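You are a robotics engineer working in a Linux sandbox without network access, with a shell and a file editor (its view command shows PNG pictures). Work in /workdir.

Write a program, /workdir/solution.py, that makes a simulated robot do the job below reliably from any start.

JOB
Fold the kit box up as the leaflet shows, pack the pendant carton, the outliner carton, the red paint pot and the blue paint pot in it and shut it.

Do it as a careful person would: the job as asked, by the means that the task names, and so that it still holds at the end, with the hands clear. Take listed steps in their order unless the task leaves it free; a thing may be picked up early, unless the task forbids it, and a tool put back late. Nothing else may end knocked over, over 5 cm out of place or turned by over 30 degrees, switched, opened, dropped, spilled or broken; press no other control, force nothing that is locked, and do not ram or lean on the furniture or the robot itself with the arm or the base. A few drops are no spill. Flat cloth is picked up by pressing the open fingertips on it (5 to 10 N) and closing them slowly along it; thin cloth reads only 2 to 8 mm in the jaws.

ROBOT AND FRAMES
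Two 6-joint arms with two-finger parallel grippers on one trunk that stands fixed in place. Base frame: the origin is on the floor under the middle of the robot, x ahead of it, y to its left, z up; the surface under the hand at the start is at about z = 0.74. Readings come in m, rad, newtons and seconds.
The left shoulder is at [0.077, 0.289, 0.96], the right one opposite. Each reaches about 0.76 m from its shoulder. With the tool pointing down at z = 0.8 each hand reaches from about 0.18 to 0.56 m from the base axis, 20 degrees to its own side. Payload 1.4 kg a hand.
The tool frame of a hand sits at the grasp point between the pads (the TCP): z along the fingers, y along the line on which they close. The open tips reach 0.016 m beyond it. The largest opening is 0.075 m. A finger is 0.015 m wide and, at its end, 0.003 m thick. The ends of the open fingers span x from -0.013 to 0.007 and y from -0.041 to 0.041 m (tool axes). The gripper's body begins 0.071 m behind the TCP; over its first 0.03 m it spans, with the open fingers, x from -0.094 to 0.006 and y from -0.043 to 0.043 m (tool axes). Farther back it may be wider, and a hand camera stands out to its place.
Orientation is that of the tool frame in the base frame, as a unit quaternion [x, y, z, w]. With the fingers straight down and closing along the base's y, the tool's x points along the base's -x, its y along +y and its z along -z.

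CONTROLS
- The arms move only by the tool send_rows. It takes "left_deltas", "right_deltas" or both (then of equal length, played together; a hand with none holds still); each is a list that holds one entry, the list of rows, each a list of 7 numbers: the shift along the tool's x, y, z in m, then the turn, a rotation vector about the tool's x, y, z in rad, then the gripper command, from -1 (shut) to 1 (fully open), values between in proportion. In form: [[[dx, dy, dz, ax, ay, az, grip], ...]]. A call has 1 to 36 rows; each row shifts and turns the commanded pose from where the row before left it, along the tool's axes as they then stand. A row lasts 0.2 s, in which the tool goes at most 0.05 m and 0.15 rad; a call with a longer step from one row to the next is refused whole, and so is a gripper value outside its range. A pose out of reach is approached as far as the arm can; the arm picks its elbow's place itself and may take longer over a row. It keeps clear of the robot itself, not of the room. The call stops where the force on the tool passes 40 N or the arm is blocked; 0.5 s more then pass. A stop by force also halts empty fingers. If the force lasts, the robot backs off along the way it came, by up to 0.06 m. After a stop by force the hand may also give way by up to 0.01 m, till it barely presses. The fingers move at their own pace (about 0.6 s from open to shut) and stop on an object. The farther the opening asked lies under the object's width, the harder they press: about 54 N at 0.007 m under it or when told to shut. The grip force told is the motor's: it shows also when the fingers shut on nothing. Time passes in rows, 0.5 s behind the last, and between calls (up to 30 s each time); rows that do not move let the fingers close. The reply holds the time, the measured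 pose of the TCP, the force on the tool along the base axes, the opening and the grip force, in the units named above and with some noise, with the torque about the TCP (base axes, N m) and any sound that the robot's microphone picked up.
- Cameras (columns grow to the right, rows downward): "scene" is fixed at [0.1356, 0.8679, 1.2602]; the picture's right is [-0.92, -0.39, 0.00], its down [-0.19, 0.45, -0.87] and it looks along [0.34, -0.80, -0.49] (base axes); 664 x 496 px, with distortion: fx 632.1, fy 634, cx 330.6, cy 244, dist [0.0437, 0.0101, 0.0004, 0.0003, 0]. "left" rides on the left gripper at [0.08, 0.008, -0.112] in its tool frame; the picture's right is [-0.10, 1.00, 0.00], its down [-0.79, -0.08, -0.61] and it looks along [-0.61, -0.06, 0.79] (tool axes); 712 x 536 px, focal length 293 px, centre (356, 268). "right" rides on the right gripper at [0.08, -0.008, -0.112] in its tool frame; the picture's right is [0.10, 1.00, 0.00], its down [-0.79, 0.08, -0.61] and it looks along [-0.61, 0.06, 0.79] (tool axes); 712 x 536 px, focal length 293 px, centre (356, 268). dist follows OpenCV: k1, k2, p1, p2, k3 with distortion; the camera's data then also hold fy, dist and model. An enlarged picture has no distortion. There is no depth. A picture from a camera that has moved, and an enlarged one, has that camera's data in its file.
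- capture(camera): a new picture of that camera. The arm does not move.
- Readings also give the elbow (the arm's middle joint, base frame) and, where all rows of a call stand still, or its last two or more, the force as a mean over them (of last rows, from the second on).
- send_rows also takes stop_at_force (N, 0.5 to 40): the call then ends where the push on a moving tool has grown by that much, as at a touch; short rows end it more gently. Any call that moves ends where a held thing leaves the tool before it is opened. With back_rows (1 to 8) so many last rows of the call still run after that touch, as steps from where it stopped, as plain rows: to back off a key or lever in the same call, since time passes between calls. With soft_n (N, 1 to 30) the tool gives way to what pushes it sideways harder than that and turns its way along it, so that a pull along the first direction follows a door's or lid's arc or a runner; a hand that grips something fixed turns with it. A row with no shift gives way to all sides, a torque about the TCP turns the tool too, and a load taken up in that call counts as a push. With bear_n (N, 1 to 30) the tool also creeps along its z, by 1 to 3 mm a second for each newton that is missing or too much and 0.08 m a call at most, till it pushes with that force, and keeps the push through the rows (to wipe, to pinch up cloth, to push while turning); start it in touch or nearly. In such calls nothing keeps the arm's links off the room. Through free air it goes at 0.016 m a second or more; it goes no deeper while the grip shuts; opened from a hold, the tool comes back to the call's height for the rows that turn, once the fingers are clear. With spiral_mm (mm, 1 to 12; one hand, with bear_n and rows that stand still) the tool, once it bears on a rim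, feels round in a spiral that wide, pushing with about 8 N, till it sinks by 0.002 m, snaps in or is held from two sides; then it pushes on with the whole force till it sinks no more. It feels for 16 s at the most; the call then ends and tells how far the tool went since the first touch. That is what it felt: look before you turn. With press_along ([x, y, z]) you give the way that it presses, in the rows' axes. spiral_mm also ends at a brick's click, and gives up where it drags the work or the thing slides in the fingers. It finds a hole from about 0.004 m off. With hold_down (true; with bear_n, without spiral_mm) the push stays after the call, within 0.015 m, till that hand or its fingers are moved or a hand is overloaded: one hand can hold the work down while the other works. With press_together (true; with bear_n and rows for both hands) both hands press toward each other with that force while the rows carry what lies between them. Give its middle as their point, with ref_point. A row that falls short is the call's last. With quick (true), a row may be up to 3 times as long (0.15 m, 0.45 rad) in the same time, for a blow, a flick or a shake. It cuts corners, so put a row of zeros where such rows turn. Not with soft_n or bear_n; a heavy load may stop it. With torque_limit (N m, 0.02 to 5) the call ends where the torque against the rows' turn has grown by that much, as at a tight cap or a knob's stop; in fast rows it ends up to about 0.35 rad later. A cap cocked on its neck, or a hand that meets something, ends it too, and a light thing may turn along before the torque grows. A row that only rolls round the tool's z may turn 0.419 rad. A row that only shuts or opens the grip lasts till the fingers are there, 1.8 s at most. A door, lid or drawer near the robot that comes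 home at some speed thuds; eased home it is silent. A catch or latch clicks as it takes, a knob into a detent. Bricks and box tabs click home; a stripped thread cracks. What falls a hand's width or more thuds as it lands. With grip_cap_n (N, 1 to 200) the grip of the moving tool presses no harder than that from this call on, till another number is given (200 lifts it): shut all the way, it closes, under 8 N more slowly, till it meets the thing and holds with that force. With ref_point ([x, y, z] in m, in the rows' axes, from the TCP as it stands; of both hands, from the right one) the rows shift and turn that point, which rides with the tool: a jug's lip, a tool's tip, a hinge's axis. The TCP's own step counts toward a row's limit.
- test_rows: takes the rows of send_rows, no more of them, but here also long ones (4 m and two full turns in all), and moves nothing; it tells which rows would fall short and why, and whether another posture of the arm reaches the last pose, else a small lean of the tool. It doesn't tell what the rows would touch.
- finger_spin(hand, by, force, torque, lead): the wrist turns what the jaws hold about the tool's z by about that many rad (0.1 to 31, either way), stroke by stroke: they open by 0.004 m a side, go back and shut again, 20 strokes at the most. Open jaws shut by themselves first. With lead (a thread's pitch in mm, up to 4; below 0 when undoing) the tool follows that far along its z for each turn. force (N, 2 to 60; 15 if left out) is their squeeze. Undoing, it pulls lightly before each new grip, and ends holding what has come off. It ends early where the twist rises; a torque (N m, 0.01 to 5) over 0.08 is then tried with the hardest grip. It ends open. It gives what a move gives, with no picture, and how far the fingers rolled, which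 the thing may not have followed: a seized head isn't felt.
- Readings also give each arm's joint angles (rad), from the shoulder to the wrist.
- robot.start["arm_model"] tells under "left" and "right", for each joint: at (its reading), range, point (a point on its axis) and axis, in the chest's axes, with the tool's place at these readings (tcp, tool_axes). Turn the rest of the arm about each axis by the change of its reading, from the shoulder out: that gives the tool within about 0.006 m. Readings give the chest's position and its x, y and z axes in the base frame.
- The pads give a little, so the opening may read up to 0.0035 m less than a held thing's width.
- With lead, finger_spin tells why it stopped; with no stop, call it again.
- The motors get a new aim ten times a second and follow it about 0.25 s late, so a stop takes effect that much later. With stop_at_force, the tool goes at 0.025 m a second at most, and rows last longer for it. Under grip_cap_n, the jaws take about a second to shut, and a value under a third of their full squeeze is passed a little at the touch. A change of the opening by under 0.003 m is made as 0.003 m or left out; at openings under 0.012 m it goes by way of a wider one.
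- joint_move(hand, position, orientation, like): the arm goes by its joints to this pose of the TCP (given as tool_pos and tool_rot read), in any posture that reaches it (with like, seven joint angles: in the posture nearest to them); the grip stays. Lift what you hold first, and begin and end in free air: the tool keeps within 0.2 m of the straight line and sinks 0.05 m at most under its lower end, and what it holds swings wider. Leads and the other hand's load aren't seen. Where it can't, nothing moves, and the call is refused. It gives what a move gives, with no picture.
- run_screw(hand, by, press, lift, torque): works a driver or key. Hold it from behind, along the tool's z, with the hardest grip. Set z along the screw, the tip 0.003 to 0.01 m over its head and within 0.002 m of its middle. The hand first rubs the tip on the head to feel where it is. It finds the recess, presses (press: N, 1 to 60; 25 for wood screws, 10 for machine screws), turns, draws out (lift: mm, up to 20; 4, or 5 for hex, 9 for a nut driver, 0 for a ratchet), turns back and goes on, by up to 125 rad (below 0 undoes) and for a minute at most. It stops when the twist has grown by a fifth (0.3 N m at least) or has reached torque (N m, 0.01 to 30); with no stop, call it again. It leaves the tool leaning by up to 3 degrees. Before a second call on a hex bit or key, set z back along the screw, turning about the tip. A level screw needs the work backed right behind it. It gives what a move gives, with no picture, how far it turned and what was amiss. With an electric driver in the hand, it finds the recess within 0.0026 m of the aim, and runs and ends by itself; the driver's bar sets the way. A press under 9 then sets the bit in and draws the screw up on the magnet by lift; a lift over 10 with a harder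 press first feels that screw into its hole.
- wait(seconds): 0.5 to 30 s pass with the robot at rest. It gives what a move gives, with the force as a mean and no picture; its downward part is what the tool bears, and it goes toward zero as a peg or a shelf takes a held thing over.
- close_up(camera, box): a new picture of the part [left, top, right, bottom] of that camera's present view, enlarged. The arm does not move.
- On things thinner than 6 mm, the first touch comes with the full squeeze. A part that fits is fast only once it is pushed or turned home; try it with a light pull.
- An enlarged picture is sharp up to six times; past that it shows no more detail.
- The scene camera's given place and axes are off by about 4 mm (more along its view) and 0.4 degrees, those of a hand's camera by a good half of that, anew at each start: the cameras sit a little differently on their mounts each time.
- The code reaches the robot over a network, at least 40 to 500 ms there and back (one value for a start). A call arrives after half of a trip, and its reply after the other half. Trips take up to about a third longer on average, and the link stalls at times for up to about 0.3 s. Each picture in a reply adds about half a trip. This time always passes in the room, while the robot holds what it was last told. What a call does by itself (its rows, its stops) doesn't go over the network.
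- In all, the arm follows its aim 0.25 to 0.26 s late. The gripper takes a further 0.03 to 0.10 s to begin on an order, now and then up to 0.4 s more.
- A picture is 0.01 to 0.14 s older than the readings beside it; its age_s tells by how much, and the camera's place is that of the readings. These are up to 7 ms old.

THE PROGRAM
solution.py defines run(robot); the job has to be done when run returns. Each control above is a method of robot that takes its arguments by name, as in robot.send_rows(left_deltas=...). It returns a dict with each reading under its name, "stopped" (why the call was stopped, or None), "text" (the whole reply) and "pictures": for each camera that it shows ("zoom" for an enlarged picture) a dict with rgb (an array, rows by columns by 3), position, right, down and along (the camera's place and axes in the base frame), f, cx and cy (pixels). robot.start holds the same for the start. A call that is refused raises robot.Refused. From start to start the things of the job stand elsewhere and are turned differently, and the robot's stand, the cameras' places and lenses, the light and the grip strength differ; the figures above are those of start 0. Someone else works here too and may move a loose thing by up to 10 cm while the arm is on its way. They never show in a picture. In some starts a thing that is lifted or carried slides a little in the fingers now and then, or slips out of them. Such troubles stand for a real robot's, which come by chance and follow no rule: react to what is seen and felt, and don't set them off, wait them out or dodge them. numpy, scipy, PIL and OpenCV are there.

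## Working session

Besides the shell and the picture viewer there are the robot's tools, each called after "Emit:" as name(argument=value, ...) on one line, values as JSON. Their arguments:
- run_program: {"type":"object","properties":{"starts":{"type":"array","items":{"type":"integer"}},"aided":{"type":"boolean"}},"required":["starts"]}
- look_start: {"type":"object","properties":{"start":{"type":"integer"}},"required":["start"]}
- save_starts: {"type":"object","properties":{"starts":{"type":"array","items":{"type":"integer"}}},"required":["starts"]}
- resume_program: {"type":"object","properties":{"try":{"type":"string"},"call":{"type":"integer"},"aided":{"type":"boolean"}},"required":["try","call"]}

Start 0 reads:
time_s: 0.0
left_tool_pos: [0.3121, 0.1121, 0.9512]
left_tool_rot: [0.004, 1.0, -0.005, -0.002]
left_contact_force: [-0.3, 0.1, 0.0]
left_wrist_torque: [-0.01, -0.01, -0.03]
left_opening: 0.075
left_gripper_force: 0.0
left_joint angles: [0.56, 0.302, 0.0, 1.59, 1.244, 1.56, 0.553]
left_elbow: [0.144, 0.2469, 1.2119]
right_tool_pos: [0.3088, -0.1313, 0.9831]
right_tool_rot: [-0.005, 1.0, -0.003, 0.006]
right_contact_force: [0.2, 0.2, 0.0]
right_wrist_torque: [0.01, -0.03, 0.01]
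right_opening: 0.075
right_gripper_force: 0.0
right_joint angles: [0.531, 0.246, 0.0, 1.534, 1.354, 1.583, 0.518]
right_elbow: [0.1329, -0.2572, 1.2162]
chest position: [0.0001, -0.0, 0.9599]
chest axes: [[1.0, 0.0, 0.0], [0.0, 1.0, 0.0], [0.0, 0.0, 1.0]]
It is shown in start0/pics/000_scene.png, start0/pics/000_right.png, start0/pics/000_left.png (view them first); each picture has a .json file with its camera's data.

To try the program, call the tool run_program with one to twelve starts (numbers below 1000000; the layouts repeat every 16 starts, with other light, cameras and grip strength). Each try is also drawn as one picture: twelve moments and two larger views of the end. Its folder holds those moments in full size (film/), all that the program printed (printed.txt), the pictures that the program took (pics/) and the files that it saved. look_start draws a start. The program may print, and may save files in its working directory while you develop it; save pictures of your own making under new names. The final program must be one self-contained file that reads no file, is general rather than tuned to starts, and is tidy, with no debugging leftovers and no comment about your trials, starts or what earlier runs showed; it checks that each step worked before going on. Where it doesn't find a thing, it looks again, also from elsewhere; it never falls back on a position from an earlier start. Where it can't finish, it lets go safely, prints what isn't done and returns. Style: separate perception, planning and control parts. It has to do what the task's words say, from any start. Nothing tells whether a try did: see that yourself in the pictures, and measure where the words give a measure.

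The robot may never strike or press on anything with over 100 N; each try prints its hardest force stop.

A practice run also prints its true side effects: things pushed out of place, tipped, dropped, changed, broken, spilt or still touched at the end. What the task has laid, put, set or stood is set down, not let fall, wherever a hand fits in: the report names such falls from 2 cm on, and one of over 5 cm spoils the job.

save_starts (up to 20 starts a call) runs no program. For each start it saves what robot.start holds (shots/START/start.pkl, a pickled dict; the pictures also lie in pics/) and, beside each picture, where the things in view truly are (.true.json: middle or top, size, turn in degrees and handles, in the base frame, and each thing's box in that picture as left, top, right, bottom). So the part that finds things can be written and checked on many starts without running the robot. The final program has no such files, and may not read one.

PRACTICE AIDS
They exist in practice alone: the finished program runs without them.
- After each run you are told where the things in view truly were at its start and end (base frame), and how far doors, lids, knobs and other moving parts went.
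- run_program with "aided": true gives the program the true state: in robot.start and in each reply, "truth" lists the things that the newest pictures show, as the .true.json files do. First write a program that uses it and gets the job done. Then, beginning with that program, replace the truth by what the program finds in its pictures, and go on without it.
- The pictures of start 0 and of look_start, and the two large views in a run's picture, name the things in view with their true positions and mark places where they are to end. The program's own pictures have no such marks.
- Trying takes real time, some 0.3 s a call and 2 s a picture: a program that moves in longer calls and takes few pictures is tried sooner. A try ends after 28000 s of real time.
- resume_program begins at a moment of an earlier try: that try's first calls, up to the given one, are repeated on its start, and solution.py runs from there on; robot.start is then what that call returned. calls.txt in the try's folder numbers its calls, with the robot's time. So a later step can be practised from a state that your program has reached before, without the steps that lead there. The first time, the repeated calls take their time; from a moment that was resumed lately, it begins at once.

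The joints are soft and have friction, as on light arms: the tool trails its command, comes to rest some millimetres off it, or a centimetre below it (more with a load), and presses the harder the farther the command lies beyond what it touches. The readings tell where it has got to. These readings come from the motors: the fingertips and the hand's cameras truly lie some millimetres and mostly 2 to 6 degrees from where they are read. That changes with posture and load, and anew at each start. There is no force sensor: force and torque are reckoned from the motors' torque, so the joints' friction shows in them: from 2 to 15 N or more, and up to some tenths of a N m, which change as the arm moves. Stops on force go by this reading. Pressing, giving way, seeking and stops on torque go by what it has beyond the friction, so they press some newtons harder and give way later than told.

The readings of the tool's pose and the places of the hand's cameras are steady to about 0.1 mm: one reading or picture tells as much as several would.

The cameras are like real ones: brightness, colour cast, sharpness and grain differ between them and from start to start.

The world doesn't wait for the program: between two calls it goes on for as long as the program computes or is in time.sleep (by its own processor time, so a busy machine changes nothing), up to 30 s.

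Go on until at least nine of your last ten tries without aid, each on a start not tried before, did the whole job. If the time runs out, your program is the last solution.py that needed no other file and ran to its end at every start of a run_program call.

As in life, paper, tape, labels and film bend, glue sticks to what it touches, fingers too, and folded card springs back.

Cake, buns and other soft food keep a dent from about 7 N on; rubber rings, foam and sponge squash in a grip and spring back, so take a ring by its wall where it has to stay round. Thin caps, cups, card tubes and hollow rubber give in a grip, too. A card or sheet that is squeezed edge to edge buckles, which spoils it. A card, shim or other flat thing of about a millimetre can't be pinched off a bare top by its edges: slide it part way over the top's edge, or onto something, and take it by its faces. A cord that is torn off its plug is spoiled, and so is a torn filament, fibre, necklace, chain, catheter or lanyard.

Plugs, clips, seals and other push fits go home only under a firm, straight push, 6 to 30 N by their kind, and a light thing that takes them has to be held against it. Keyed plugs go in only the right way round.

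```bash
cd /workdir; ls -laR . | head -50; cat start0/pics/*.json; nproc; free -g; python3 -V
```

```text
.:
total 16
drwxr-xr-x  4 agent agent 4096 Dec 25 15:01 .
drwxr-xr-x 22 root  root  4096 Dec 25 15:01 ..
drwxr-xr-x  2 agent agent 4096 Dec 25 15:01 pics
drwxr-xr-x  3 agent agent 4096 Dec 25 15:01 start0

./pics:
total 8
drwxr-xr-x 2 agent agent 4096 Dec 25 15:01 .
drwxr-xr-x 4 agent agent 4096 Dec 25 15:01 ..

./start0:
total 12
drwxr-xr-x 3 agent agent 4096 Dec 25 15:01 .
drwxr-xr-x 4 agent agent 4096 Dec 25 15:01 ..
drwxr-xr-x 2 agent agent 4096 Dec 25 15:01 pics

./start0/pics:
total 1416
drwxr-xr-x 2 agent agent   4096 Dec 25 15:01 .
drwxr-xr-x 3 agent agent   4096 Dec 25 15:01 ..
-rw-r--r-- 1 agent agent    198 Jan  1  1970 000_left.json
-rw-r--r-- 1 agent agent 446895 Jan  1  1970 000_left.png
-rw-r--r-- 1 agent agent    200 Jan  1  1970 000_right.json
-rw-r--r-- 1 agent agent 482031 Jan  1  1970 000_right.png
-rw-r--r-- 1 agent agent    275 Jan  1  1970 000_scene.json
-rw-r--r-- 1 agent agent 492323 Jan  1  1970 000_scene.png
{"position": [0.2329, 0.1202, 1.0636], "right": [0.106, 0.9943, -0.0116], "down": [0.7885, -0.077, 0.6101], "along": [0.6058, -0.0737, -0.7922], "f": 293.3, "cx": 356.0, "cy": 268.0, "age_s": 0.022}{"position": [0.2276, -0.1403, 1.0948], "right": [-0.1083, 0.9941, -0.0084], "down": [0.7791, 0.0901, 0.6204], "along": [0.6176, 0.0606, -0.7842], "f": 293.3, "cx": 356.0, "cy": 268.0, "age_s": 0.027}{"position": [0.1356, 0.8679, 1.2602], "right": [-0.9193, -0.3936, 0.0], "down": [-0.1931, 0.4509, -0.8714], "along": [0.343, -0.8011, -0.4905], "f": 632.1, "cx": 330.6, "cy": 244.0, "fy": 634.0, "dist": [0.0437, 0.0101, 0.0004, 0.0003, 0], "model": "radial", "age_s": 0.093}2
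               total        used        free      shared  buff/cache   available
Mem:               3           0           3           0           0           3
Swap:              0           0           0
Python 3.13.15
```

View /workdir/start0/pics/000_scene.png

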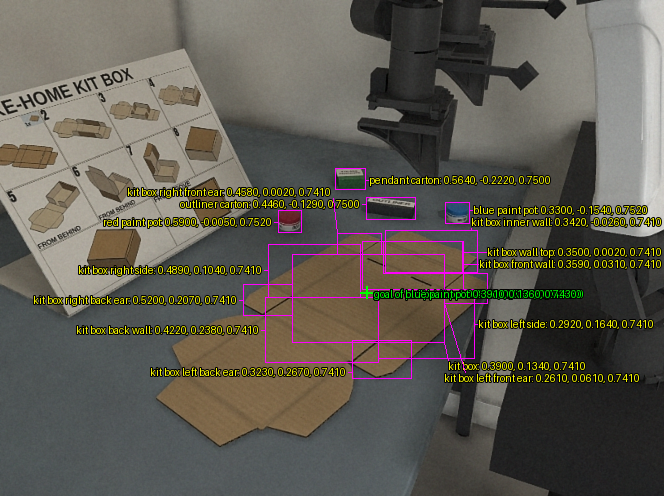

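View /workdir/start0/pics/000_right.png

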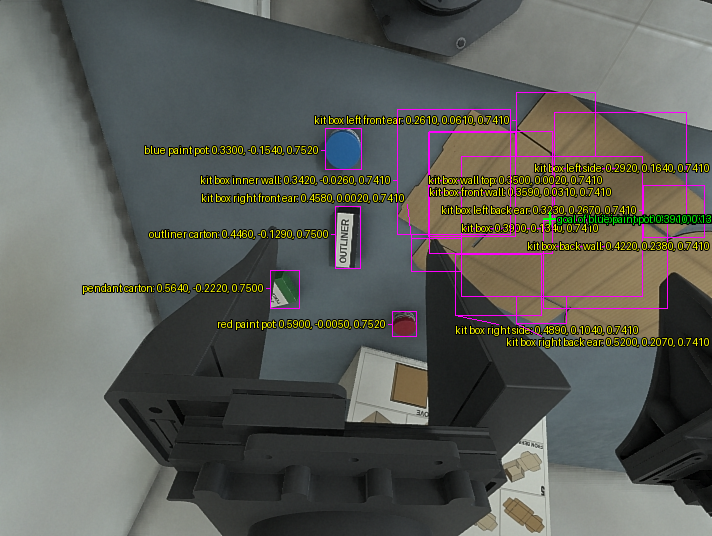

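View /workdir/start0/pics/000_left.png

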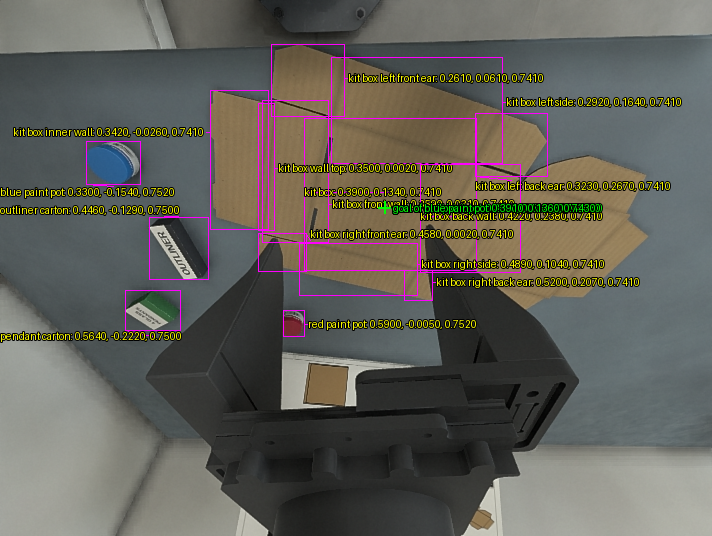

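Emit:
save_starts(starts=[0,1,2,3,4,5,6,7,8,9,10,11,12,13,14,15])

```text
shots/0: start.pkl, pics/000_scene.true.json, pics/000_right.true.json, pics/000_left.true.json
shots/1: start.pkl, pics/000_scene.true.json, pics/000_right.true.json, pics/000_left.true.json
shots/2: start.pkl, pics/000_scene.true.json, pics/000_right.true.json, pics/000_left.true.json
shots/3: start.pkl, pics/000_scene.true.json, pics/000_right.true.json, pics/000_left.true.json
shots/4: start.pkl, pics/000_scene.true.json, pics/000_right.true.json, pics/000_left.true.json
shots/5: start.pkl, pics/000_scene.true.json, pics/000_right.true.json, pics/000_left.true.json
shots/6: start.pkl, pics/000_scene.true.json, pics/000_right.true.json, pics/000_left.true.json
shots/7: start.pkl, pics/000_scene.true.json, pics/000_right.true.json, pics/000_left.true.json
shots/8: start.pkl, pics/000_scene.true.json, pics/000_right.true.json, pics/000_left.true.json
shots/9: start.pkl, pics/000_scene.true.json, pics/000_right.true.json, pics/000_left.true.json
shots/10: start.pkl, pics/000_scene.true.json, pics/000_right.true.json, pics/000_left.true.json
shots/11: start.pkl, pics/000_scene.true.json, pics/000_right.true.json, pics/000_left.true.json
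shots/12: start.pkl, pics/000_scene.true.json, pics/000_right.true.json, pics/000_left.true.json
shots/13: start.pkl, pics/000_scene.true.json, pics/000_right.true.json, pics/000_left.true.json
shots/14: start.pkl, pics/000_scene.true.json, pics/000_right.true.json, pics/000_left.true.json
shots/15: start.pkl, pics/000_scene.true.json, pics/000_right.true.json, pics/000_left.true.json
```

```bash
cd /workdir; ls -R shots | head -40; cat shots/0/pics/*scene.true.json; python3 -c "
import pickle
d=pickle.load(open('shots/0/start.pkl','rb'))
for k,v in d.items():
    if k!='pictures': print(k,':',v)
"; pip list 2>/dev/null
```

```text
shots:
0
1
10
11
12
13
14
15
2
3
4
5
6
7
8
9

shots/0:
pics
start.pkl

shots/0/pics:
000_left.json
000_left.png
000_left.true.json
000_right.json
000_right.png
000_right.true.json
000_scene.json
000_scene.png
000_scene.true.json

shots/1:
pics
start.pkl

shots/1/pics:
000_left.json
000_left.png
{"time_s": 0.0, "things": [{"name": "kit box", "centre": [0.39, 0.134, 0.741], "size": [0.153, 0.163, 0.003], "yaw": -17.0, "tilt": 0, "foot_top_z": [0.74, 0.743], "box": [292, 254, 444, 342]}, {"name": "pendant carton", "centre": [0.564, -0.222, 0.75], "size": [0.052, 0.052, 0.02], "yaw": -150.0, "tilt": 0, "foot_top_z": [0.74, 0.76], "box": [335, 168, 365, 189]}, {"name": "kit box inside", "top": [0.391, 0.136, 0.743], "size": [0.126, 0.126], "yaw": -17.0}, {"name": "outliner carton", "centre": [0.446, -0.129, 0.75], "size": [0.085, 0.028, 0.02], "yaw": -173.0, "tilt": 0, "foot_top_z": [0.74, 0.76], "box": [366, 197, 415, 219]}, {"name": "red paint pot", "centre": [0.59, -0.005, 0.752], "size": [0.039, 0.039, 0.024], "yaw": 13.0, "tilt": 0, "foot_top_z": [0.74, 0.764], "box": [278, 210, 301, 232]}, {"name": "blue paint pot", "centre": [0.33, -0.154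, 0.752], "size": [0.039, 0.039, 0.024], "yaw": -10.0, "tilt": 0, "foot_top_z": [0.74, 0.764], "box": [445, 202, 469, 223]}, {"name": "kit box left side", "centre": [0.292, 0.164, 0.741], "moves": "turns", "axis": [0.29, 0.96, 0.0], "pivot": [0.317, 0.157, 0.741], "now": -0.0, "shut_open": [90.0, 0.0], "box": [378, 289, 474, 358]}, {"name": "kit box left front ear", "centre": [0.261, 0.061, 0.741], "handles": [[0.264, 0.037, 0.741]], "moves": "turns", "axis": [-0.96, 0.29, 0.0], "pivot": [0.268, 0.09, 0.741], "now": -0.0, "shut_open": [90.0, 0.0], "box": [444, 273, 487, 303]}, {"name": "kit box front wall", "centre": [0.359, 0.031, 0.741], "moves": "turns", "axis": [-0.96, 0.29, 0.0], "pivot": [0.367, 0.056, 0.741], "now": -0.0, "shut_open": [90.0, 0.0], "box": [362, 241, 463, 289]}, {"name": "kit box wall top", "centre": [0.35, 0.002, 0.741], "moves": "turns", "axis": [-0.96, 0.29, 0.0], "pivot": [0.351, 0.006, 0.741], "now": -0.0, "shut_open": [90.0, 0.0], "box": [383, 241, 462, 273]}, {"name": "kit box inner wall", "centre": [0.342, -0.026, 0.741], "handles": [[0.336, -0.043, 0.741]], "moves": "turns", "axis": [-0.96, 0.29, 0.0], "pivot": [0.349, -0.001, 0.741], "now": -0.0, "shut_open": [90.0, 0.0], "box": [385, 230, 477, 272]}, {"name": "kit box left back ear", "centre": [0.323, 0.267, 0.741], "handles": [[0.339, 0.286, 0.741]], "moves": "turns", "axis": [0.96, -0.29, 0.0], "pivot": [0.314, 0.239, 0.741], "now": 0.0, "shut_open": [90.0, 0.0], "box": [352, 340, 411, 378]}, {"name": "kit box back wall", "centre": [0.422, 0.238, 0.741], "moves": "turns", "axis": [0.96, -0.29, 0.0], "pivot": [0.414, 0.212, 0.741], "now": -0.0, "shut_open": [90.0, 0.0], "box": [265, 297, 378, 362]}, {"name": "kit box right side", "centre": [0.489, 0.104, 0.741], "moves": "turns", "axis":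 [-0.29, -0.96, 0.0], "pivot": [0.463, 0.112, 0.741], "now": -0.0, "shut_open": [90.0, 0.0], "box": [268, 244, 360, 297]}, {"name": "kit box right front ear", "centre": [0.458, 0.002, 0.741], "handles": [[0.447, -0.019, 0.741]], "moves": "turns", "axis": [-0.96, 0.29, 0.0], "pivot": [0.467, 0.029, 0.741], "now": -0.0, "shut_open": [90.0, 0.0], "box": [337, 233, 381, 254]}, {"name": "kit box right back ear", "centre": [0.52, 0.207, 0.741], "handles": [[0.523, 0.23, 0.741]], "moves": "turns", "axis": [0.96, -0.29, 0.0], "pivot": [0.512, 0.179, 0.741], "now": 0.0, "shut_open": [90.0, 0.0], "box": [243, 284, 292, 315]}]}stopped : None
text : time_s: 0.0
left_tool_pos: [0.3121, 0.1121, 0.9512]
left_tool_rot: [0.004, 1.0, -0.005, -0.002]
left_contact_force: [-0.3, 0.1, 0.0]
left_wrist_torque: [-0.01, -0.01, -0.03]
left_opening: 0.075
left_gripper_force: 0.0
left_joint angles: [0.56, 0.302, 0.0, 1.59, 1.244, 1.56, 0.553]
left_elbow: [0.144, 0.2469, 1.2119]
right_tool_pos: [0.3088, -0.1313, 0.9831]
right_tool_rot: [-0.005, 1.0, -0.003, 0.006]
right_contact_force: [0.2, 0.2, 0.0]
right_wrist_torque: [0.01, -0.03, 0.01]
right_opening: 0.075
right_gripper_force: 0.0
right_joint angles: [0.531, 0.246, 0.0, 1.534, 1.354, 1.583, 0.518]
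right_elbow: [0.1329, -0.2572, 1.2162]
chest position: [0.0001, -0.0, 0.9599]
chest axes: [[1.0, 0.0, 0.0], [0.0, 1.0, 0.0], [0.0, 0.0, 1.0]]
time_s : 0.0
left_tool_pos : [0.3121, 0.1121, 0.9512]
left_tool_rot : [0.004, 1.0, -0.005, -0.002]
left_contact_force : [-0.3, 0.1, 0.0]
left_wrist_torque : [-0.01, -0.01, -0.03]
left_opening : 0.075
left_gripper_force : 0.0
left_joint angles : [0.56, 0.302, 0.0, 1.59, 1.244, 1.56, 0.553]
left_elbow : [0.144, 0.2469, 1.2119]
right_tool_pos : [0.3088, -0.1313, 0.9831]
right_tool_rot : [-0.005, 1.0, -0.003, 0.006]
right_contact_force : [0.2, 0.2, 0.0]
right_wrist_torque : [0.01, -0.03, 0.01]
right_opening : 0.075
right_gripper_force : 0.0
right_joint angles : [0.531, 0.246, 0.0, 1.534, 1.354, 1.583, 0.518]
right_elbow : [0.1329, -0.2572, 1.2162]
chest position : [0.0001, -0.0, 0.9599]
chest axes : [[1.0, 0.0, 0.0], [0.0, 1.0, 0.0], [0.0, 0.0, 1.0]]
arm_model : {'left': {'at': [0.56077, 0.30281, 0.0, 1.59069, 1.24494, 1.5598, 0.5524], 'range': [[-2.58309, 3.01942], [-1.53589, 2.05949], [0.0, 0.0], [0.03491, 3.05433], [-1.53589, 1.53589], [0.03491, 3.10669], [-2.05949, 2.05949]], 'point': [[0.06, 0.3, -0.0409], [0.0769, 0.2893, 0.0], [0.0769, 0.2893, 0.0], [0.1436, 0.2475, 0.252], [0.3565, 0.1138, 0.2312], [0.3901, 0.0927, 0.1574], [0.3566, 0.1133, 0.1219]], 'axis': [[0.0, 0.0, -1.0], [0.5318, 0.8469, 0.0], [0.0, 0.0, 0.0], [0.5318, 0.8469, 0.0], [0.5318, 0.8469, 0.0], [0.8469, -0.5318, 0.0033], [0.0031, 0.0111, 0.9999]], 'slides': [False, False, False, False, False, False, False], 'tcp': [0.3122, 0.1122, -0.0089], 'tool_axes': [[-1.0, 0.0084, 0.003], [0.0084, 0.9999, -0.0111], [-0.0031, -0.0111, -0.9999]]}, 'right': {'at': [0.52988, 0.24627, 0.0, 1.53345, 1.3549, 1.58284, 0.51871], 'range': [[-2.58309, 3.01942], [-1.53589, 2.05949], [0.0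, 0.0], [0.03491, 3.05433], [-1.53589, 1.53589], [0.03491, 3.10669], [-2.05949, 2.05949]], 'point': [[0.06, -0.3, -0.0409], [0.0772, -0.2899, 0.0], [0.0772, -0.2899, 0.0], [0.1328, -0.2573, 0.256], [0.3503, -0.1299, 0.2639], [0.3849, -0.1097, 0.1902], [0.3512, -0.1299, 0.1546]], 'axis': [[0.0, 0.0, 1.0], [-0.5054, 0.8629, 0.0], [0.0, 0.0, 0.0], [-0.5054, 0.8629, 0.0], [-0.5054, 0.8629, 0.0], [-0.8628, -0.5054, -0.007], [0.012, -0.0068, -0.9999]], 'slides': [False, False, False, False, False, False, False], 'tcp': [0.3088, -0.1313, 0.0231], 'tool_axes': [[-0.9999, -0.0112, -0.012], [-0.0111, 0.9999, -0.0069], [0.012, -0.0068, -0.9999]]}}
```

```bash
cd /workdir; python3 -c "
import json,glob
from PIL import Image
for s in range(16):
    print('--',s)
    th={}
    for c in ['scene','left','right']:
        for t in json.load(open(f'shots/{s}/pics/000_{c}.true.json'))['things']:
            th[t['name']]=t
    for n,t in th.items():
        if 'moves' not in t: print('  ',n,t.get('centre',t.get('top')),t.get('size'),t.get('yaw'))
    print('  ',[n[8:] for n,t in th.items() if 'moves' in t])
for c in ['scene','left','right']:
    ims=[Image.open(f'shots/{s}/pics/000_{c}.png') for s in range(16)]
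    w,h=ims[0].size
    for k in range(4):
        M=Image.new('RGB',(w*2,h*2))
        for i in range(4): M.paste(ims[k*4+i],((i%2)*w,(i//2)*h))
        M.save(f'/tmp/m_{c}_{k}.png')
"; python3 -c "import cv2,scipy,numpy;print(cv2.__version__,scipy.__version__,numpy.__version__)"; python3 -c "import matplotlib"; python3 -c "import mujoco"; which gcc g++
```

```text
-- 0
   kit box [0.39, 0.134, 0.741] [0.153, 0.163, 0.003] -17.0
   pendant carton [0.564, -0.222, 0.75] [0.052, 0.052, 0.02] -150.0
   kit box inside [0.391, 0.136, 0.743] [0.126, 0.126] -17.0
   outliner carton [0.446, -0.129, 0.75] [0.085, 0.028, 0.02] -173.0
   red paint pot [0.59, -0.005, 0.752] [0.039, 0.039, 0.024] 13.0
   blue paint pot [0.33, -0.154, 0.752] [0.039, 0.039, 0.024] -10.0
   ['left side', 'left front ear', 'front wall', 'wall top', 'inner wall', 'left back ear', 'back wall', 'right side', 'right front ear', 'right back ear']
-- 1
   kit box [0.444, -0.022, 0.741] [0.153, 0.163, 0.003] 3.0
   pendant carton [0.312, -0.241, 0.75] [0.052, 0.052, 0.02] 121.0
   kit box inside [0.444, -0.02, 0.743] [0.126, 0.126] 3.0
   outliner carton [0.489, -0.314, 0.75] [0.085, 0.028, 0.02] 147.0
   red paint pot [0.315, -0.37, 0.752] [0.039, 0.039, 0.024] -9.0
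   blue paint pot [0.598, -0.253, 0.752] [0.039, 0.039, 0.024] -165.0
   ['left side', 'left back ear', 'left front ear', 'back wall', 'left lid wing', 'inner wall', 'wall top', 'front wall', 'lid', 'right side']
-- 2
   kit box [0.353, 0.021, 0.741] [0.153, 0.163, 0.003] 6.0
   pendant carton [0.511, -0.253, 0.75] [0.052, 0.052, 0.02] -118.0
   kit box inside [0.353, 0.023, 0.743] [0.126, 0.126] 6.0
   outliner carton [0.425, -0.324, 0.75] [0.085, 0.028, 0.02] 69.0
   red paint pot [0.3, -0.248, 0.752] [0.039, 0.039, 0.024] 129.0
   blue paint pot [0.24, -0.404, 0.752] [0.039, 0.039, 0.024] -111.0
   ['left side', 'left front ear', 'front wall', 'left back ear', 'back wall', 'wall top', 'inner wall', 'right side', 'right front ear', 'right back ear']
-- 3
   kit box [0.476, 0.111, 0.741] [0.153, 0.163, 0.003] 11.0
   pendant carton [0.465, -0.229, 0.75] [0.052, 0.052, 0.02] 135.0
   kit box inside [0.475, 0.112, 0.743] [0.126, 0.126] 11.0
   outliner carton [0.503, -0.137, 0.75] [0.085, 0.028, 0.02] 15.0
   red paint pot [0.488, -0.309, 0.752] [0.039, 0.039, 0.024] -92.0
   blue paint pot [0.64, -0.234, 0.752] [0.039, 0.039, 0.024] -90.0
   ['left side', 'left front ear', 'left back ear', 'front wall', 'wall top', 'inner wall', 'back wall', 'left lid wing', 'right side', 'lid']
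-- 4
   kit box [0.327, 0.16, 0.741] [0.153, 0.163, 0.003] -4.0
   pendant carton [0.49, 0.003, 0.75] [0.052, 0.052, 0.02] 132.0
   kit box inside [0.327, 0.162, 0.743] [0.126, 0.126] -4.0
   outliner carton [0.422, -0.104, 0.75] [0.085, 0.028, 0.02] 100.0
   red paint pot [0.301, -0.139, 0.752] [0.039, 0.039, 0.024] -104.0
   blue paint pot [0.543, -0.153, 0.752] [0.039, 0.039, 0.024] 22.0
   ['left side', 'front wall', 'left front ear', 'back wall', 'wall top', 'right side', 'inner wall', 'left back ear', 'right front ear', 'right back ear']
-- 5
   kit box [0.489, 0.15, 0.741] [0.153, 0.163, 0.003] 12.0
   pendant carton [0.624, -0.257, 0.75] [0.052, 0.052, 0.02] 83.0
   kit box inside [0.489, 0.151, 0.743] [0.126, 0.126] 12.0
   outliner carton [0.482, -0.213, 0.75] [0.085, 0.028, 0.02] 164.0
   red paint pot [0.315, -0.049, 0.752] [0.039, 0.039, 0.024] -123.0
   blue paint pot [0.298, -0.151, 0.752] [0.039, 0.039, 0.024] -107.0
   ['left side', 'left front ear', 'left back ear', 'inner wall', 'front wall', 'wall top', 'back wall', 'left lid wing', 'right side', 'lid']
-- 6
   kit box [0.419, 0.052, 0.741] [0.153, 0.163, 0.003] 30.0
   pendant carton [0.592, -0.243, 0.75] [0.052, 0.052, 0.02] -132.0
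   kit box inside [0.418, 0.054, 0.743] [0.126, 0.126] 30.0
   outliner carton [0.389, -0.195, 0.75] [0.085, 0.028, 0.02] -139.0
   red paint pot [0.241, -0.331, 0.752] [0.039, 0.039, 0.024] 29.0
   blue paint pot [0.491, -0.184, 0.752] [0.039, 0.039, 0.024] -90.0
   ['left back ear', 'left side', 'back wall', 'left lid wing', 'left front ear', 'lid', 'front wall', 'right back ear', 'inner wall', 'right side']
-- 7
   kit box [0.458, 0.154, 0.741] [0.153, 0.163, 0.003] 0.0
   pendant carton [0.467, -0.142, 0.75] [0.052, 0.052, 0.02] -23.0
   kit box inside [0.458, 0.156, 0.743] [0.126, 0.126] 0.0
   outliner carton [0.403, -0.282, 0.75] [0.085, 0.028, 0.02] -3.0
   red paint pot [0.269, 0.054, 0.752] [0.039, 0.039, 0.024] 173.0
   blue paint pot [0.321, -0.14, 0.752] [0.039, 0.039, 0.024] -171.0
   ['left side', 'left front ear', 'left back ear', 'front wall', 'wall top', 'inner wall', 'back wall', 'left lid wing', 'right side', 'right front ear']
-- 8
   kit box [0.436, 0.082, 0.741] [0.153, 0.163, 0.003] 164.0
   pendant carton [0.544, -0.275, 0.75] [0.052, 0.052, 0.02] 136.0
   kit box inside [0.436, 0.08, 0.743] [0.126, 0.126] 164.0
   outliner carton [0.332, -0.347, 0.75] [0.085, 0.028, 0.02] 82.0
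   red paint pot [0.407, -0.347, 0.752] [0.039, 0.039, 0.024] -13.0
   blue paint pot [0.471, -0.435, 0.752] [0.039, 0.039, 0.024] -120.0
   ['right back ear', 'right lid wing', 'back wall', 'right side', 'lid', 'lid flap', 'left lid wing', 'left back ear', 'right front ear', 'left side']
-- 9
   kit box [0.352, 0.036, 0.741] [0.153, 0.163, 0.003] 2.0
   pendant carton [0.513, -0.124, 0.75] [0.052, 0.052, 0.02] -108.0
   kit box inside [0.352, 0.038, 0.743] [0.126, 0.126] 2.0
   outliner carton [0.46, -0.248, 0.75] [0.085, 0.028, 0.02] 120.0
   red paint pot [0.482, -0.34, 0.752] [0.039, 0.039, 0.024] 46.0
   blue paint pot [0.301, -0.224, 0.752] [0.039, 0.039, 0.024] -71.0
   ['left side', 'left front ear', 'front wall', 'left back ear', 'back wall', 'wall top', 'inner wall', 'right side', 'right front ear', 'right back ear']
-- 10
   kit box [0.324, 0.196, 0.741] [0.153, 0.163, 0.003] 79.0
   pendant carton [0.501, 0.017, 0.75] [0.052, 0.052, 0.02] -64.0
   kit box inside [0.322, 0.197, 0.743] [0.126, 0.126] 79.0
   outliner carton [0.375, -0.013, 0.75] [0.085, 0.028, 0.02] -2.0
   red paint pot [0.557, 0.269, 0.752] [0.039, 0.039, 0.024] -132.0
   blue paint pot [0.252, 0.017, 0.752] [0.039, 0.039, 0.024] 84.0
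   ['left side', 'right side', 'back wall', 'left back ear', 'right back ear', 'left front ear', 'front wall', 'right front ear', 'wall top', 'inner wall']
-- 11
   kit box [0.45, 0.18, 0.741] [0.153, 0.163, 0.003] 39.0
   pendant carton [0.583, -0.075, 0.75] [0.052, 0.052, 0.02] -94.0
   kit box inside [0.449, 0.182, 0.743] [0.126, 0.126] 39.0
   outliner carton [0.337, 0.026, 0.75] [0.085, 0.028, 0.02] 131.0
   red paint pot [0.662, -0.046, 0.752] [0.039, 0.039, 0.024] 57.0
   blue paint pot [0.471, -0.167, 0.752] [0.039, 0.039, 0.024] -46.0
   ['left back ear', 'left side', 'left lid wing', 'back wall', 'lid', 'left front ear', 'right back ear', 'lid flap', 'front wall', 'right lid wing']
-- 12
   kit box [0.388, 0.133, 0.741] [0.153, 0.163, 0.003] -33.0
   pendant carton [0.377, -0.26, 0.75] [0.052, 0.052, 0.02] 34.0
   kit box inside [0.389, 0.134, 0.743] [0.126, 0.126] -33.0
   outliner carton [0.569, -0.236, 0.75] [0.085, 0.028, 0.02] -131.0
   red paint pot [0.358, -0.175, 0.752] [0.039, 0.039, 0.024] -16.0
   blue paint pot [0.285, -0.202, 0.752] [0.039, 0.039, 0.024] -153.0
   ['left front ear', 'front wall', 'wall top', 'inner wall', 'left side', 'right front ear', 'right side', 'left back ear', 'back wall', 'right back ear']
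-- 13
   kit box [0.481, -0.054, 0.741] [0.153, 0.163, 0.003] 10.0
   pendant carton [0.617, -0.298, 0.75] [0.052, 0.052, 0.02] -176.0
   kit box inside [0.481, -0.053, 0.743] [0.126, 0.126] 10.0
   outliner carton [0.444, -0.366, 0.75] [0.085, 0.028, 0.02] 154.0
   red paint pot [0.59, -0.379, 0.752] [0.039, 0.039, 0.024] -123.0
   blue paint pot [0.356, -0.256, 0.752] [0.039, 0.039, 0.024] -105.0
   ['left back ear', 'left side', 'left lid wing', 'back wall', 'lid', 'left front ear', 'front wall', 'inner wall', 'lid flap', 'right back ear']
-- 14
   kit box [0.343, 0.113, 0.741] [0.153, 0.163, 0.003] -29.0
   pendant carton [0.319, -0.325, 0.75] [0.052, 0.052, 0.02] 14.0
   kit box inside [0.344, 0.114, 0.743] [0.126, 0.126] -29.0
   outliner carton [0.483, -0.174, 0.75] [0.085, 0.028, 0.02] 30.0
   red paint pot [0.24, -0.16, 0.752] [0.039, 0.039, 0.024] -21.0
   blue paint pot [0.243, -0.253, 0.752] [0.039, 0.039, 0.024] -8.0
   ['front wall', 'wall top', 'left front ear', 'inner wall', 'left side', 'right front ear', 'right side', 'back wall', 'left back ear', 'right back ear']
-- 15
   kit box [0.491, 0.007, 0.741] [0.153, 0.163, 0.003] -23.0
   pendant carton [0.368, -0.182, 0.75] [0.052, 0.052, 0.02] -115.0
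   kit box inside [0.492, 0.009, 0.743] [0.126, 0.126] -23.0
   outliner carton [0.358, -0.311, 0.75] [0.085, 0.028, 0.02] -156.0
   red paint pot [0.659, -0.175, 0.752] [0.039, 0.039, 0.024] -70.0
   blue paint pot [0.579, -0.286, 0.752] [0.039, 0.039, 0.024] 83.0
   ['left front ear', 'left side', 'inner wall', 'wall top', 'front wall', 'left back ear', 'right front ear', 'back wall', 'left lid wing', 'right side']
4.12.0 1.16.1 2.3.5Traceback (most recent call last):
  File "<string>", line 1, in <module>
    import matplotlib
ModuleNotFoundError: No module named 'matplotlib'
which: no gcc in (/usr/local/sbin:/usr/local/bin:/usr/sbin:/usr/bin:/sbin:/bin)
which: no g++ in (/usr/local/sbin:/usr/local/bin:/usr/sbin:/usr/bin:/sbin:/bin)
```

View /tmp/m_scene_0.png

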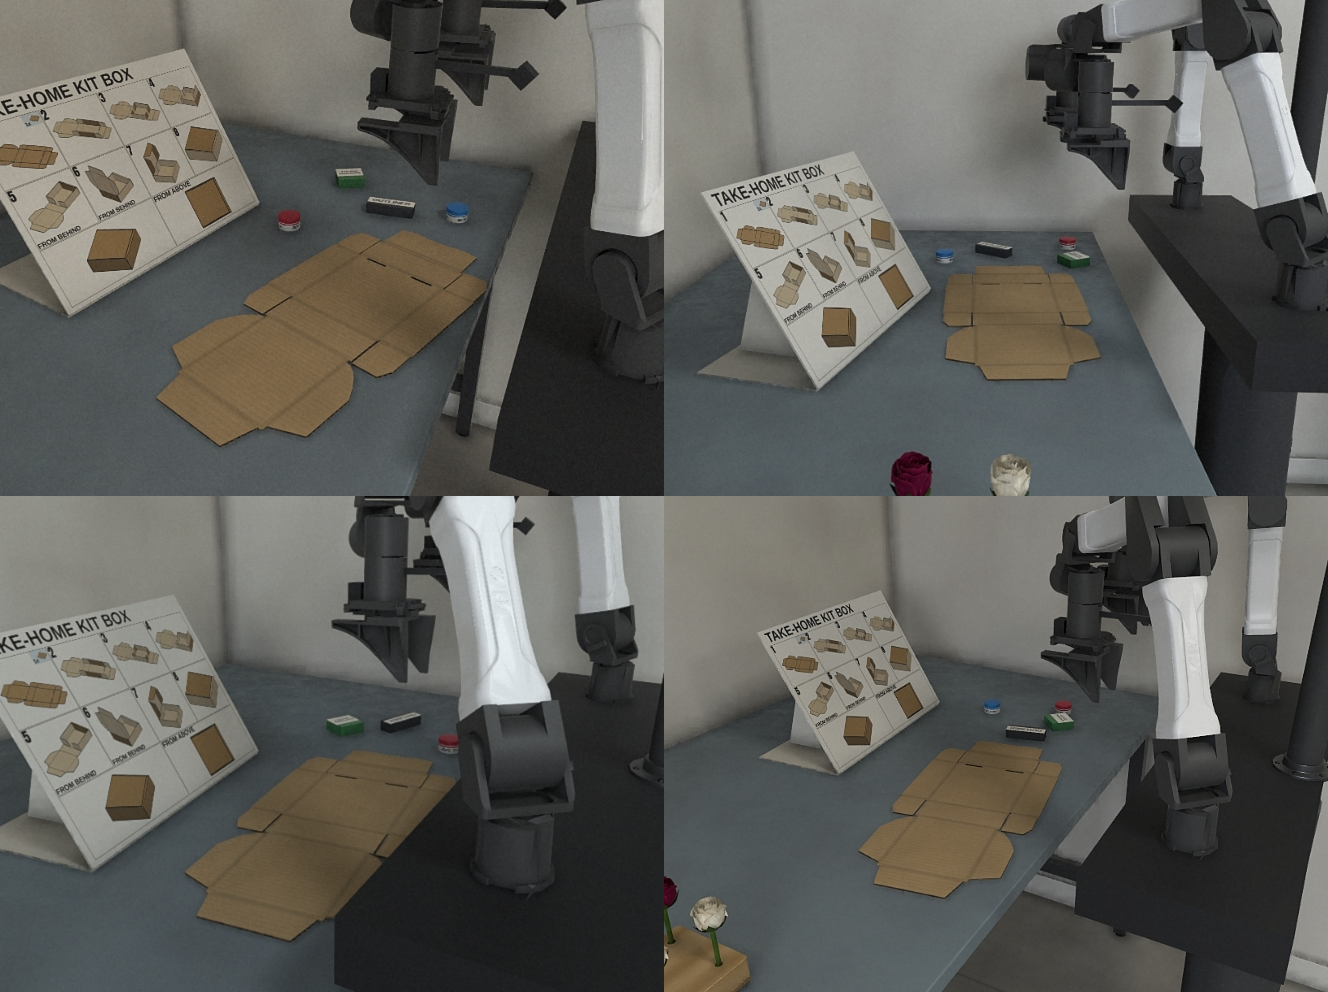

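```bash
cd /workdir; python3 -c "
from PIL import Image
for c in ['scene']:
    ims=[Image.open(f'shots/{s}/pics/000_{c}.png') for s in range(4,16)]
    w,h=ims[0].size
    w,h=498,372
    M=Image.new('RGB',(w*4,h*3))
    for i in range(12): M.paste(ims[i].resize((w,h)),((i%4)*w,(i//4)*h))
    M.save(f'/tmp/m.png')
"
cat > solution.py <<'E'
import numpy as np
from PIL import Image
def run(robot):
    r=robot.close_up(camera='scene',box=[30,145,275,395])
    print(r['text'])
    for b in ([60,185,180,275],[110,160,230,250],[90,230,210,320],[160,200,260,300],[130,260,260,370]):
        r=robot.close_up(camera='scene',box=b)
E
```

```text
(no output)
```

View /tmp/m.png

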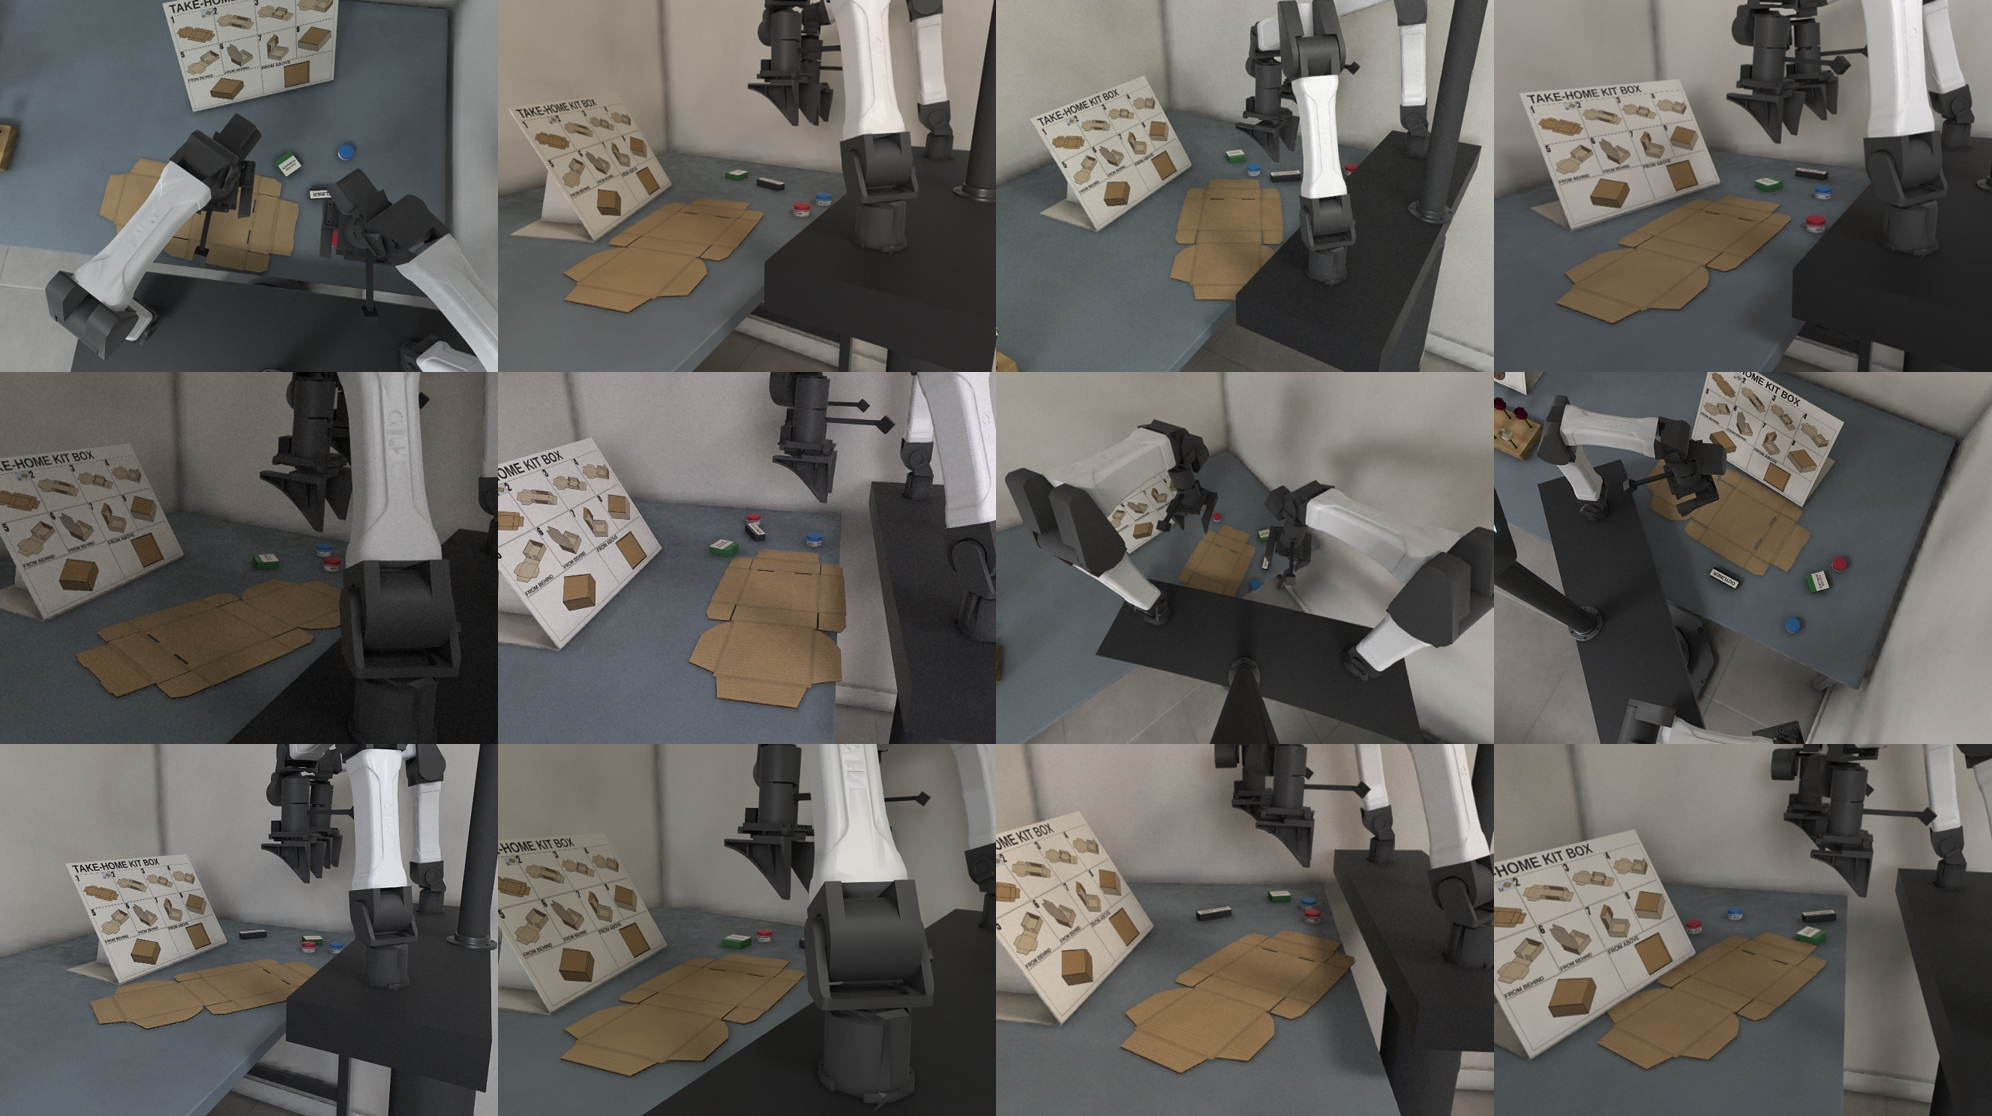

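Emit:
run_program(starts=[1], aided=true)

```text
start 1: the program ran to its end; ended at 3 s after 6 calls; force stops 0; side effects: none; picture: runs/002_start1/film.png
truly, at the start (base frame, m): kit box middle [0.444, -0.022, 0.741], turned 3.0 degrees; pendant carton middle [0.312, -0.241, 0.75], turned 121.0 degrees; kit box inside top [0.444, -0.02, 0.743], turned 3.0 degrees; outliner carton middle [0.489, -0.314, 0.75], turned 147.0 degrees; red paint pot middle [0.315, -0.37, 0.752], turned -9.0 degrees; blue paint pot middle [0.598, -0.253, 0.752], turned -165.0 degrees; kit box left side middle [0.341, -0.027, 0.741], turned to -0.0 degrees (shut 90.0, open 0.0); kit box left back ear middle [0.336, 0.08, 0.741], turned to 0.0 degrees (shut 90.0, open 0.0); kit box left front ear middle [0.347, -0.135, 0.741], turned to -0.0 degrees (shut 90.0, open 0.0); kit box back wall middle [0.438, 0.086, 0.741], turned to -0.0 degrees (shut 90.0, open 0.0); kit box left lid wing middle [0.341, 0.188, 0.741], turned to 0.0 degrees (shut 90.0, open 0.0); kit box inner wall middle [0.453, -0.189, 0.741], turned to -0.0 degrees (shut 90.0, open 0.0); kit box wall top middle [0.451, -0.16, 0.741], turned to -0.0 degrees (shut 90.0, open 0.0); kit box front wall middle [0.45, -0.13, 0.741], turned to -0.0 degrees (shut 90.0, open 0.0); kit box lid middle [0.433, 0.189, 0.741], turned to 0.0 degrees (shut 90.0, open 0.0); kit box right side middle [0.547, -0.017, 0.741], turned to -0.0 degrees (shut 90.0, open 0.0)
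truly, at the end (base frame, m): kit box middle [0.444, -0.022, 0.741], turned 3.0 degrees; pendant carton middle [0.312, -0.241, 0.75], turned 121.0 degrees; kit box inside top [0.444, -0.02, 0.743], turned 3.0 degrees; outliner carton middle [0.489, -0.314, 0.75], turned 147.0 degrees; red paint pot middle [0.315, -0.37, 0.752], turned -9.0 degrees; blue paint pot middle [0.598, -0.253, 0.752], turned -165.0 degrees; kit box left side middle [0.341, -0.027, 0.741], turned to -0.0 degrees (shut 90.0, open 0.0); kit box left back ear middle [0.336, 0.08, 0.741], turned to 0.0 degrees (shut 90.0, open 0.0); kit box left front ear middle [0.347, -0.135, 0.741], turned to -0.0 degrees (shut 90.0, open 0.0); kit box back wall middle [0.438, 0.086, 0.741], turned to -0.0 degrees (shut 90.0, open 0.0); kit box left lid wing middle [0.341, 0.188, 0.741], turned to 0.0 degrees (shut 90.0, open 0.0); kit box inner wall middle [0.453, -0.189, 0.741], turned to -0.0 degrees (shut 90.0, open 0.0); kit box wall top middle [0.451, -0.16, 0.741], turned to -0.0 degrees (shut 90.0, open 0.0); kit box front wall middle [0.45, -0.13, 0.741], turned to -0.0 degrees (shut 90.0, open 0.0); kit box lid middle [0.433, 0.189, 0.741], turned to 0.0 degrees (shut 90.0, open 0.0); kit box right side middle [0.547, -0.017, 0.741], turned to -0.0 degrees (shut 90.0, open 0.0)
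truly, parts that move: kit box left side turns from 90 (shut) to 0 (open) degrees: -0 at the start, -0 to -0 on the way, -0 at the end; kit box left back ear turns from 90 (shut) to 0 (open) degrees: 0 at the start, 0 to 0 on the way, 0 at the end; kit box left front ear turns from 90 (shut) to 0 (open) degrees: -0 at the start, -0 to -0 on the way, -0 at the end; kit box back wall turns from 90 (shut) to 0 (open) degrees: -0 at the start, -0 to -0 on the way, -0 at the end; kit box left lid wing turns from 90 (shut) to 0 (open) degrees: 0 at the start, 0 to 0 on the way, 0 at the end; kit box inner wall turns from 90 (shut) to 0 (open) degrees: -0 at the start, -0 to -0 on the way, -0 at the end; kit box wall top turns from 90 (shut) to 0 (open) degrees: -0 at the start, -0 to -0 on the way, -0 at the end; kit box front wall turns from 90 (shut) to 0 (open) degrees: -0 at the start, -0 to -0 on the way, -0 at the end
2.00 times; it has an f, cx and cy of its own
```

```bash
cd /workdir; ls -R runs | head -60; cat runs/002_start1/calls.txt; cat runs/002_start1/printed.txt | cut -c1-1500
```

```text
runs:
002_start1

runs/002_start1:
calls.txt
film
film.png
pics
printed.txt
solution.py

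runs/002_start1/film:
00_0s.png
01_0s.png
02_0s.png
03_0s.png
04_0s.png
05_0s.png
06_3s.png
07_3s.png
08_3s.png
09_3s.png
10_3s.png
11_3s.png

runs/002_start1/pics:
000_left.json
000_left.png
000_right.json
000_right.png
000_scene.json
000_scene.png
001_zoom.json
001_zoom.png
002_zoom.json
002_zoom.png
003_zoom.json
003_zoom.png
004_zoom.json
004_zoom.png
005_zoom.json
005_zoom.png
006_zoom.json
006_zoom.png
1 0.2 s close_up
2 0.7 s close_up
3 1.2 s close_up
4 1.6 s close_up
5 2.1 s close_up
6 2.6 s close_up
2.00 times; it has an f, cx and cy of its own
```

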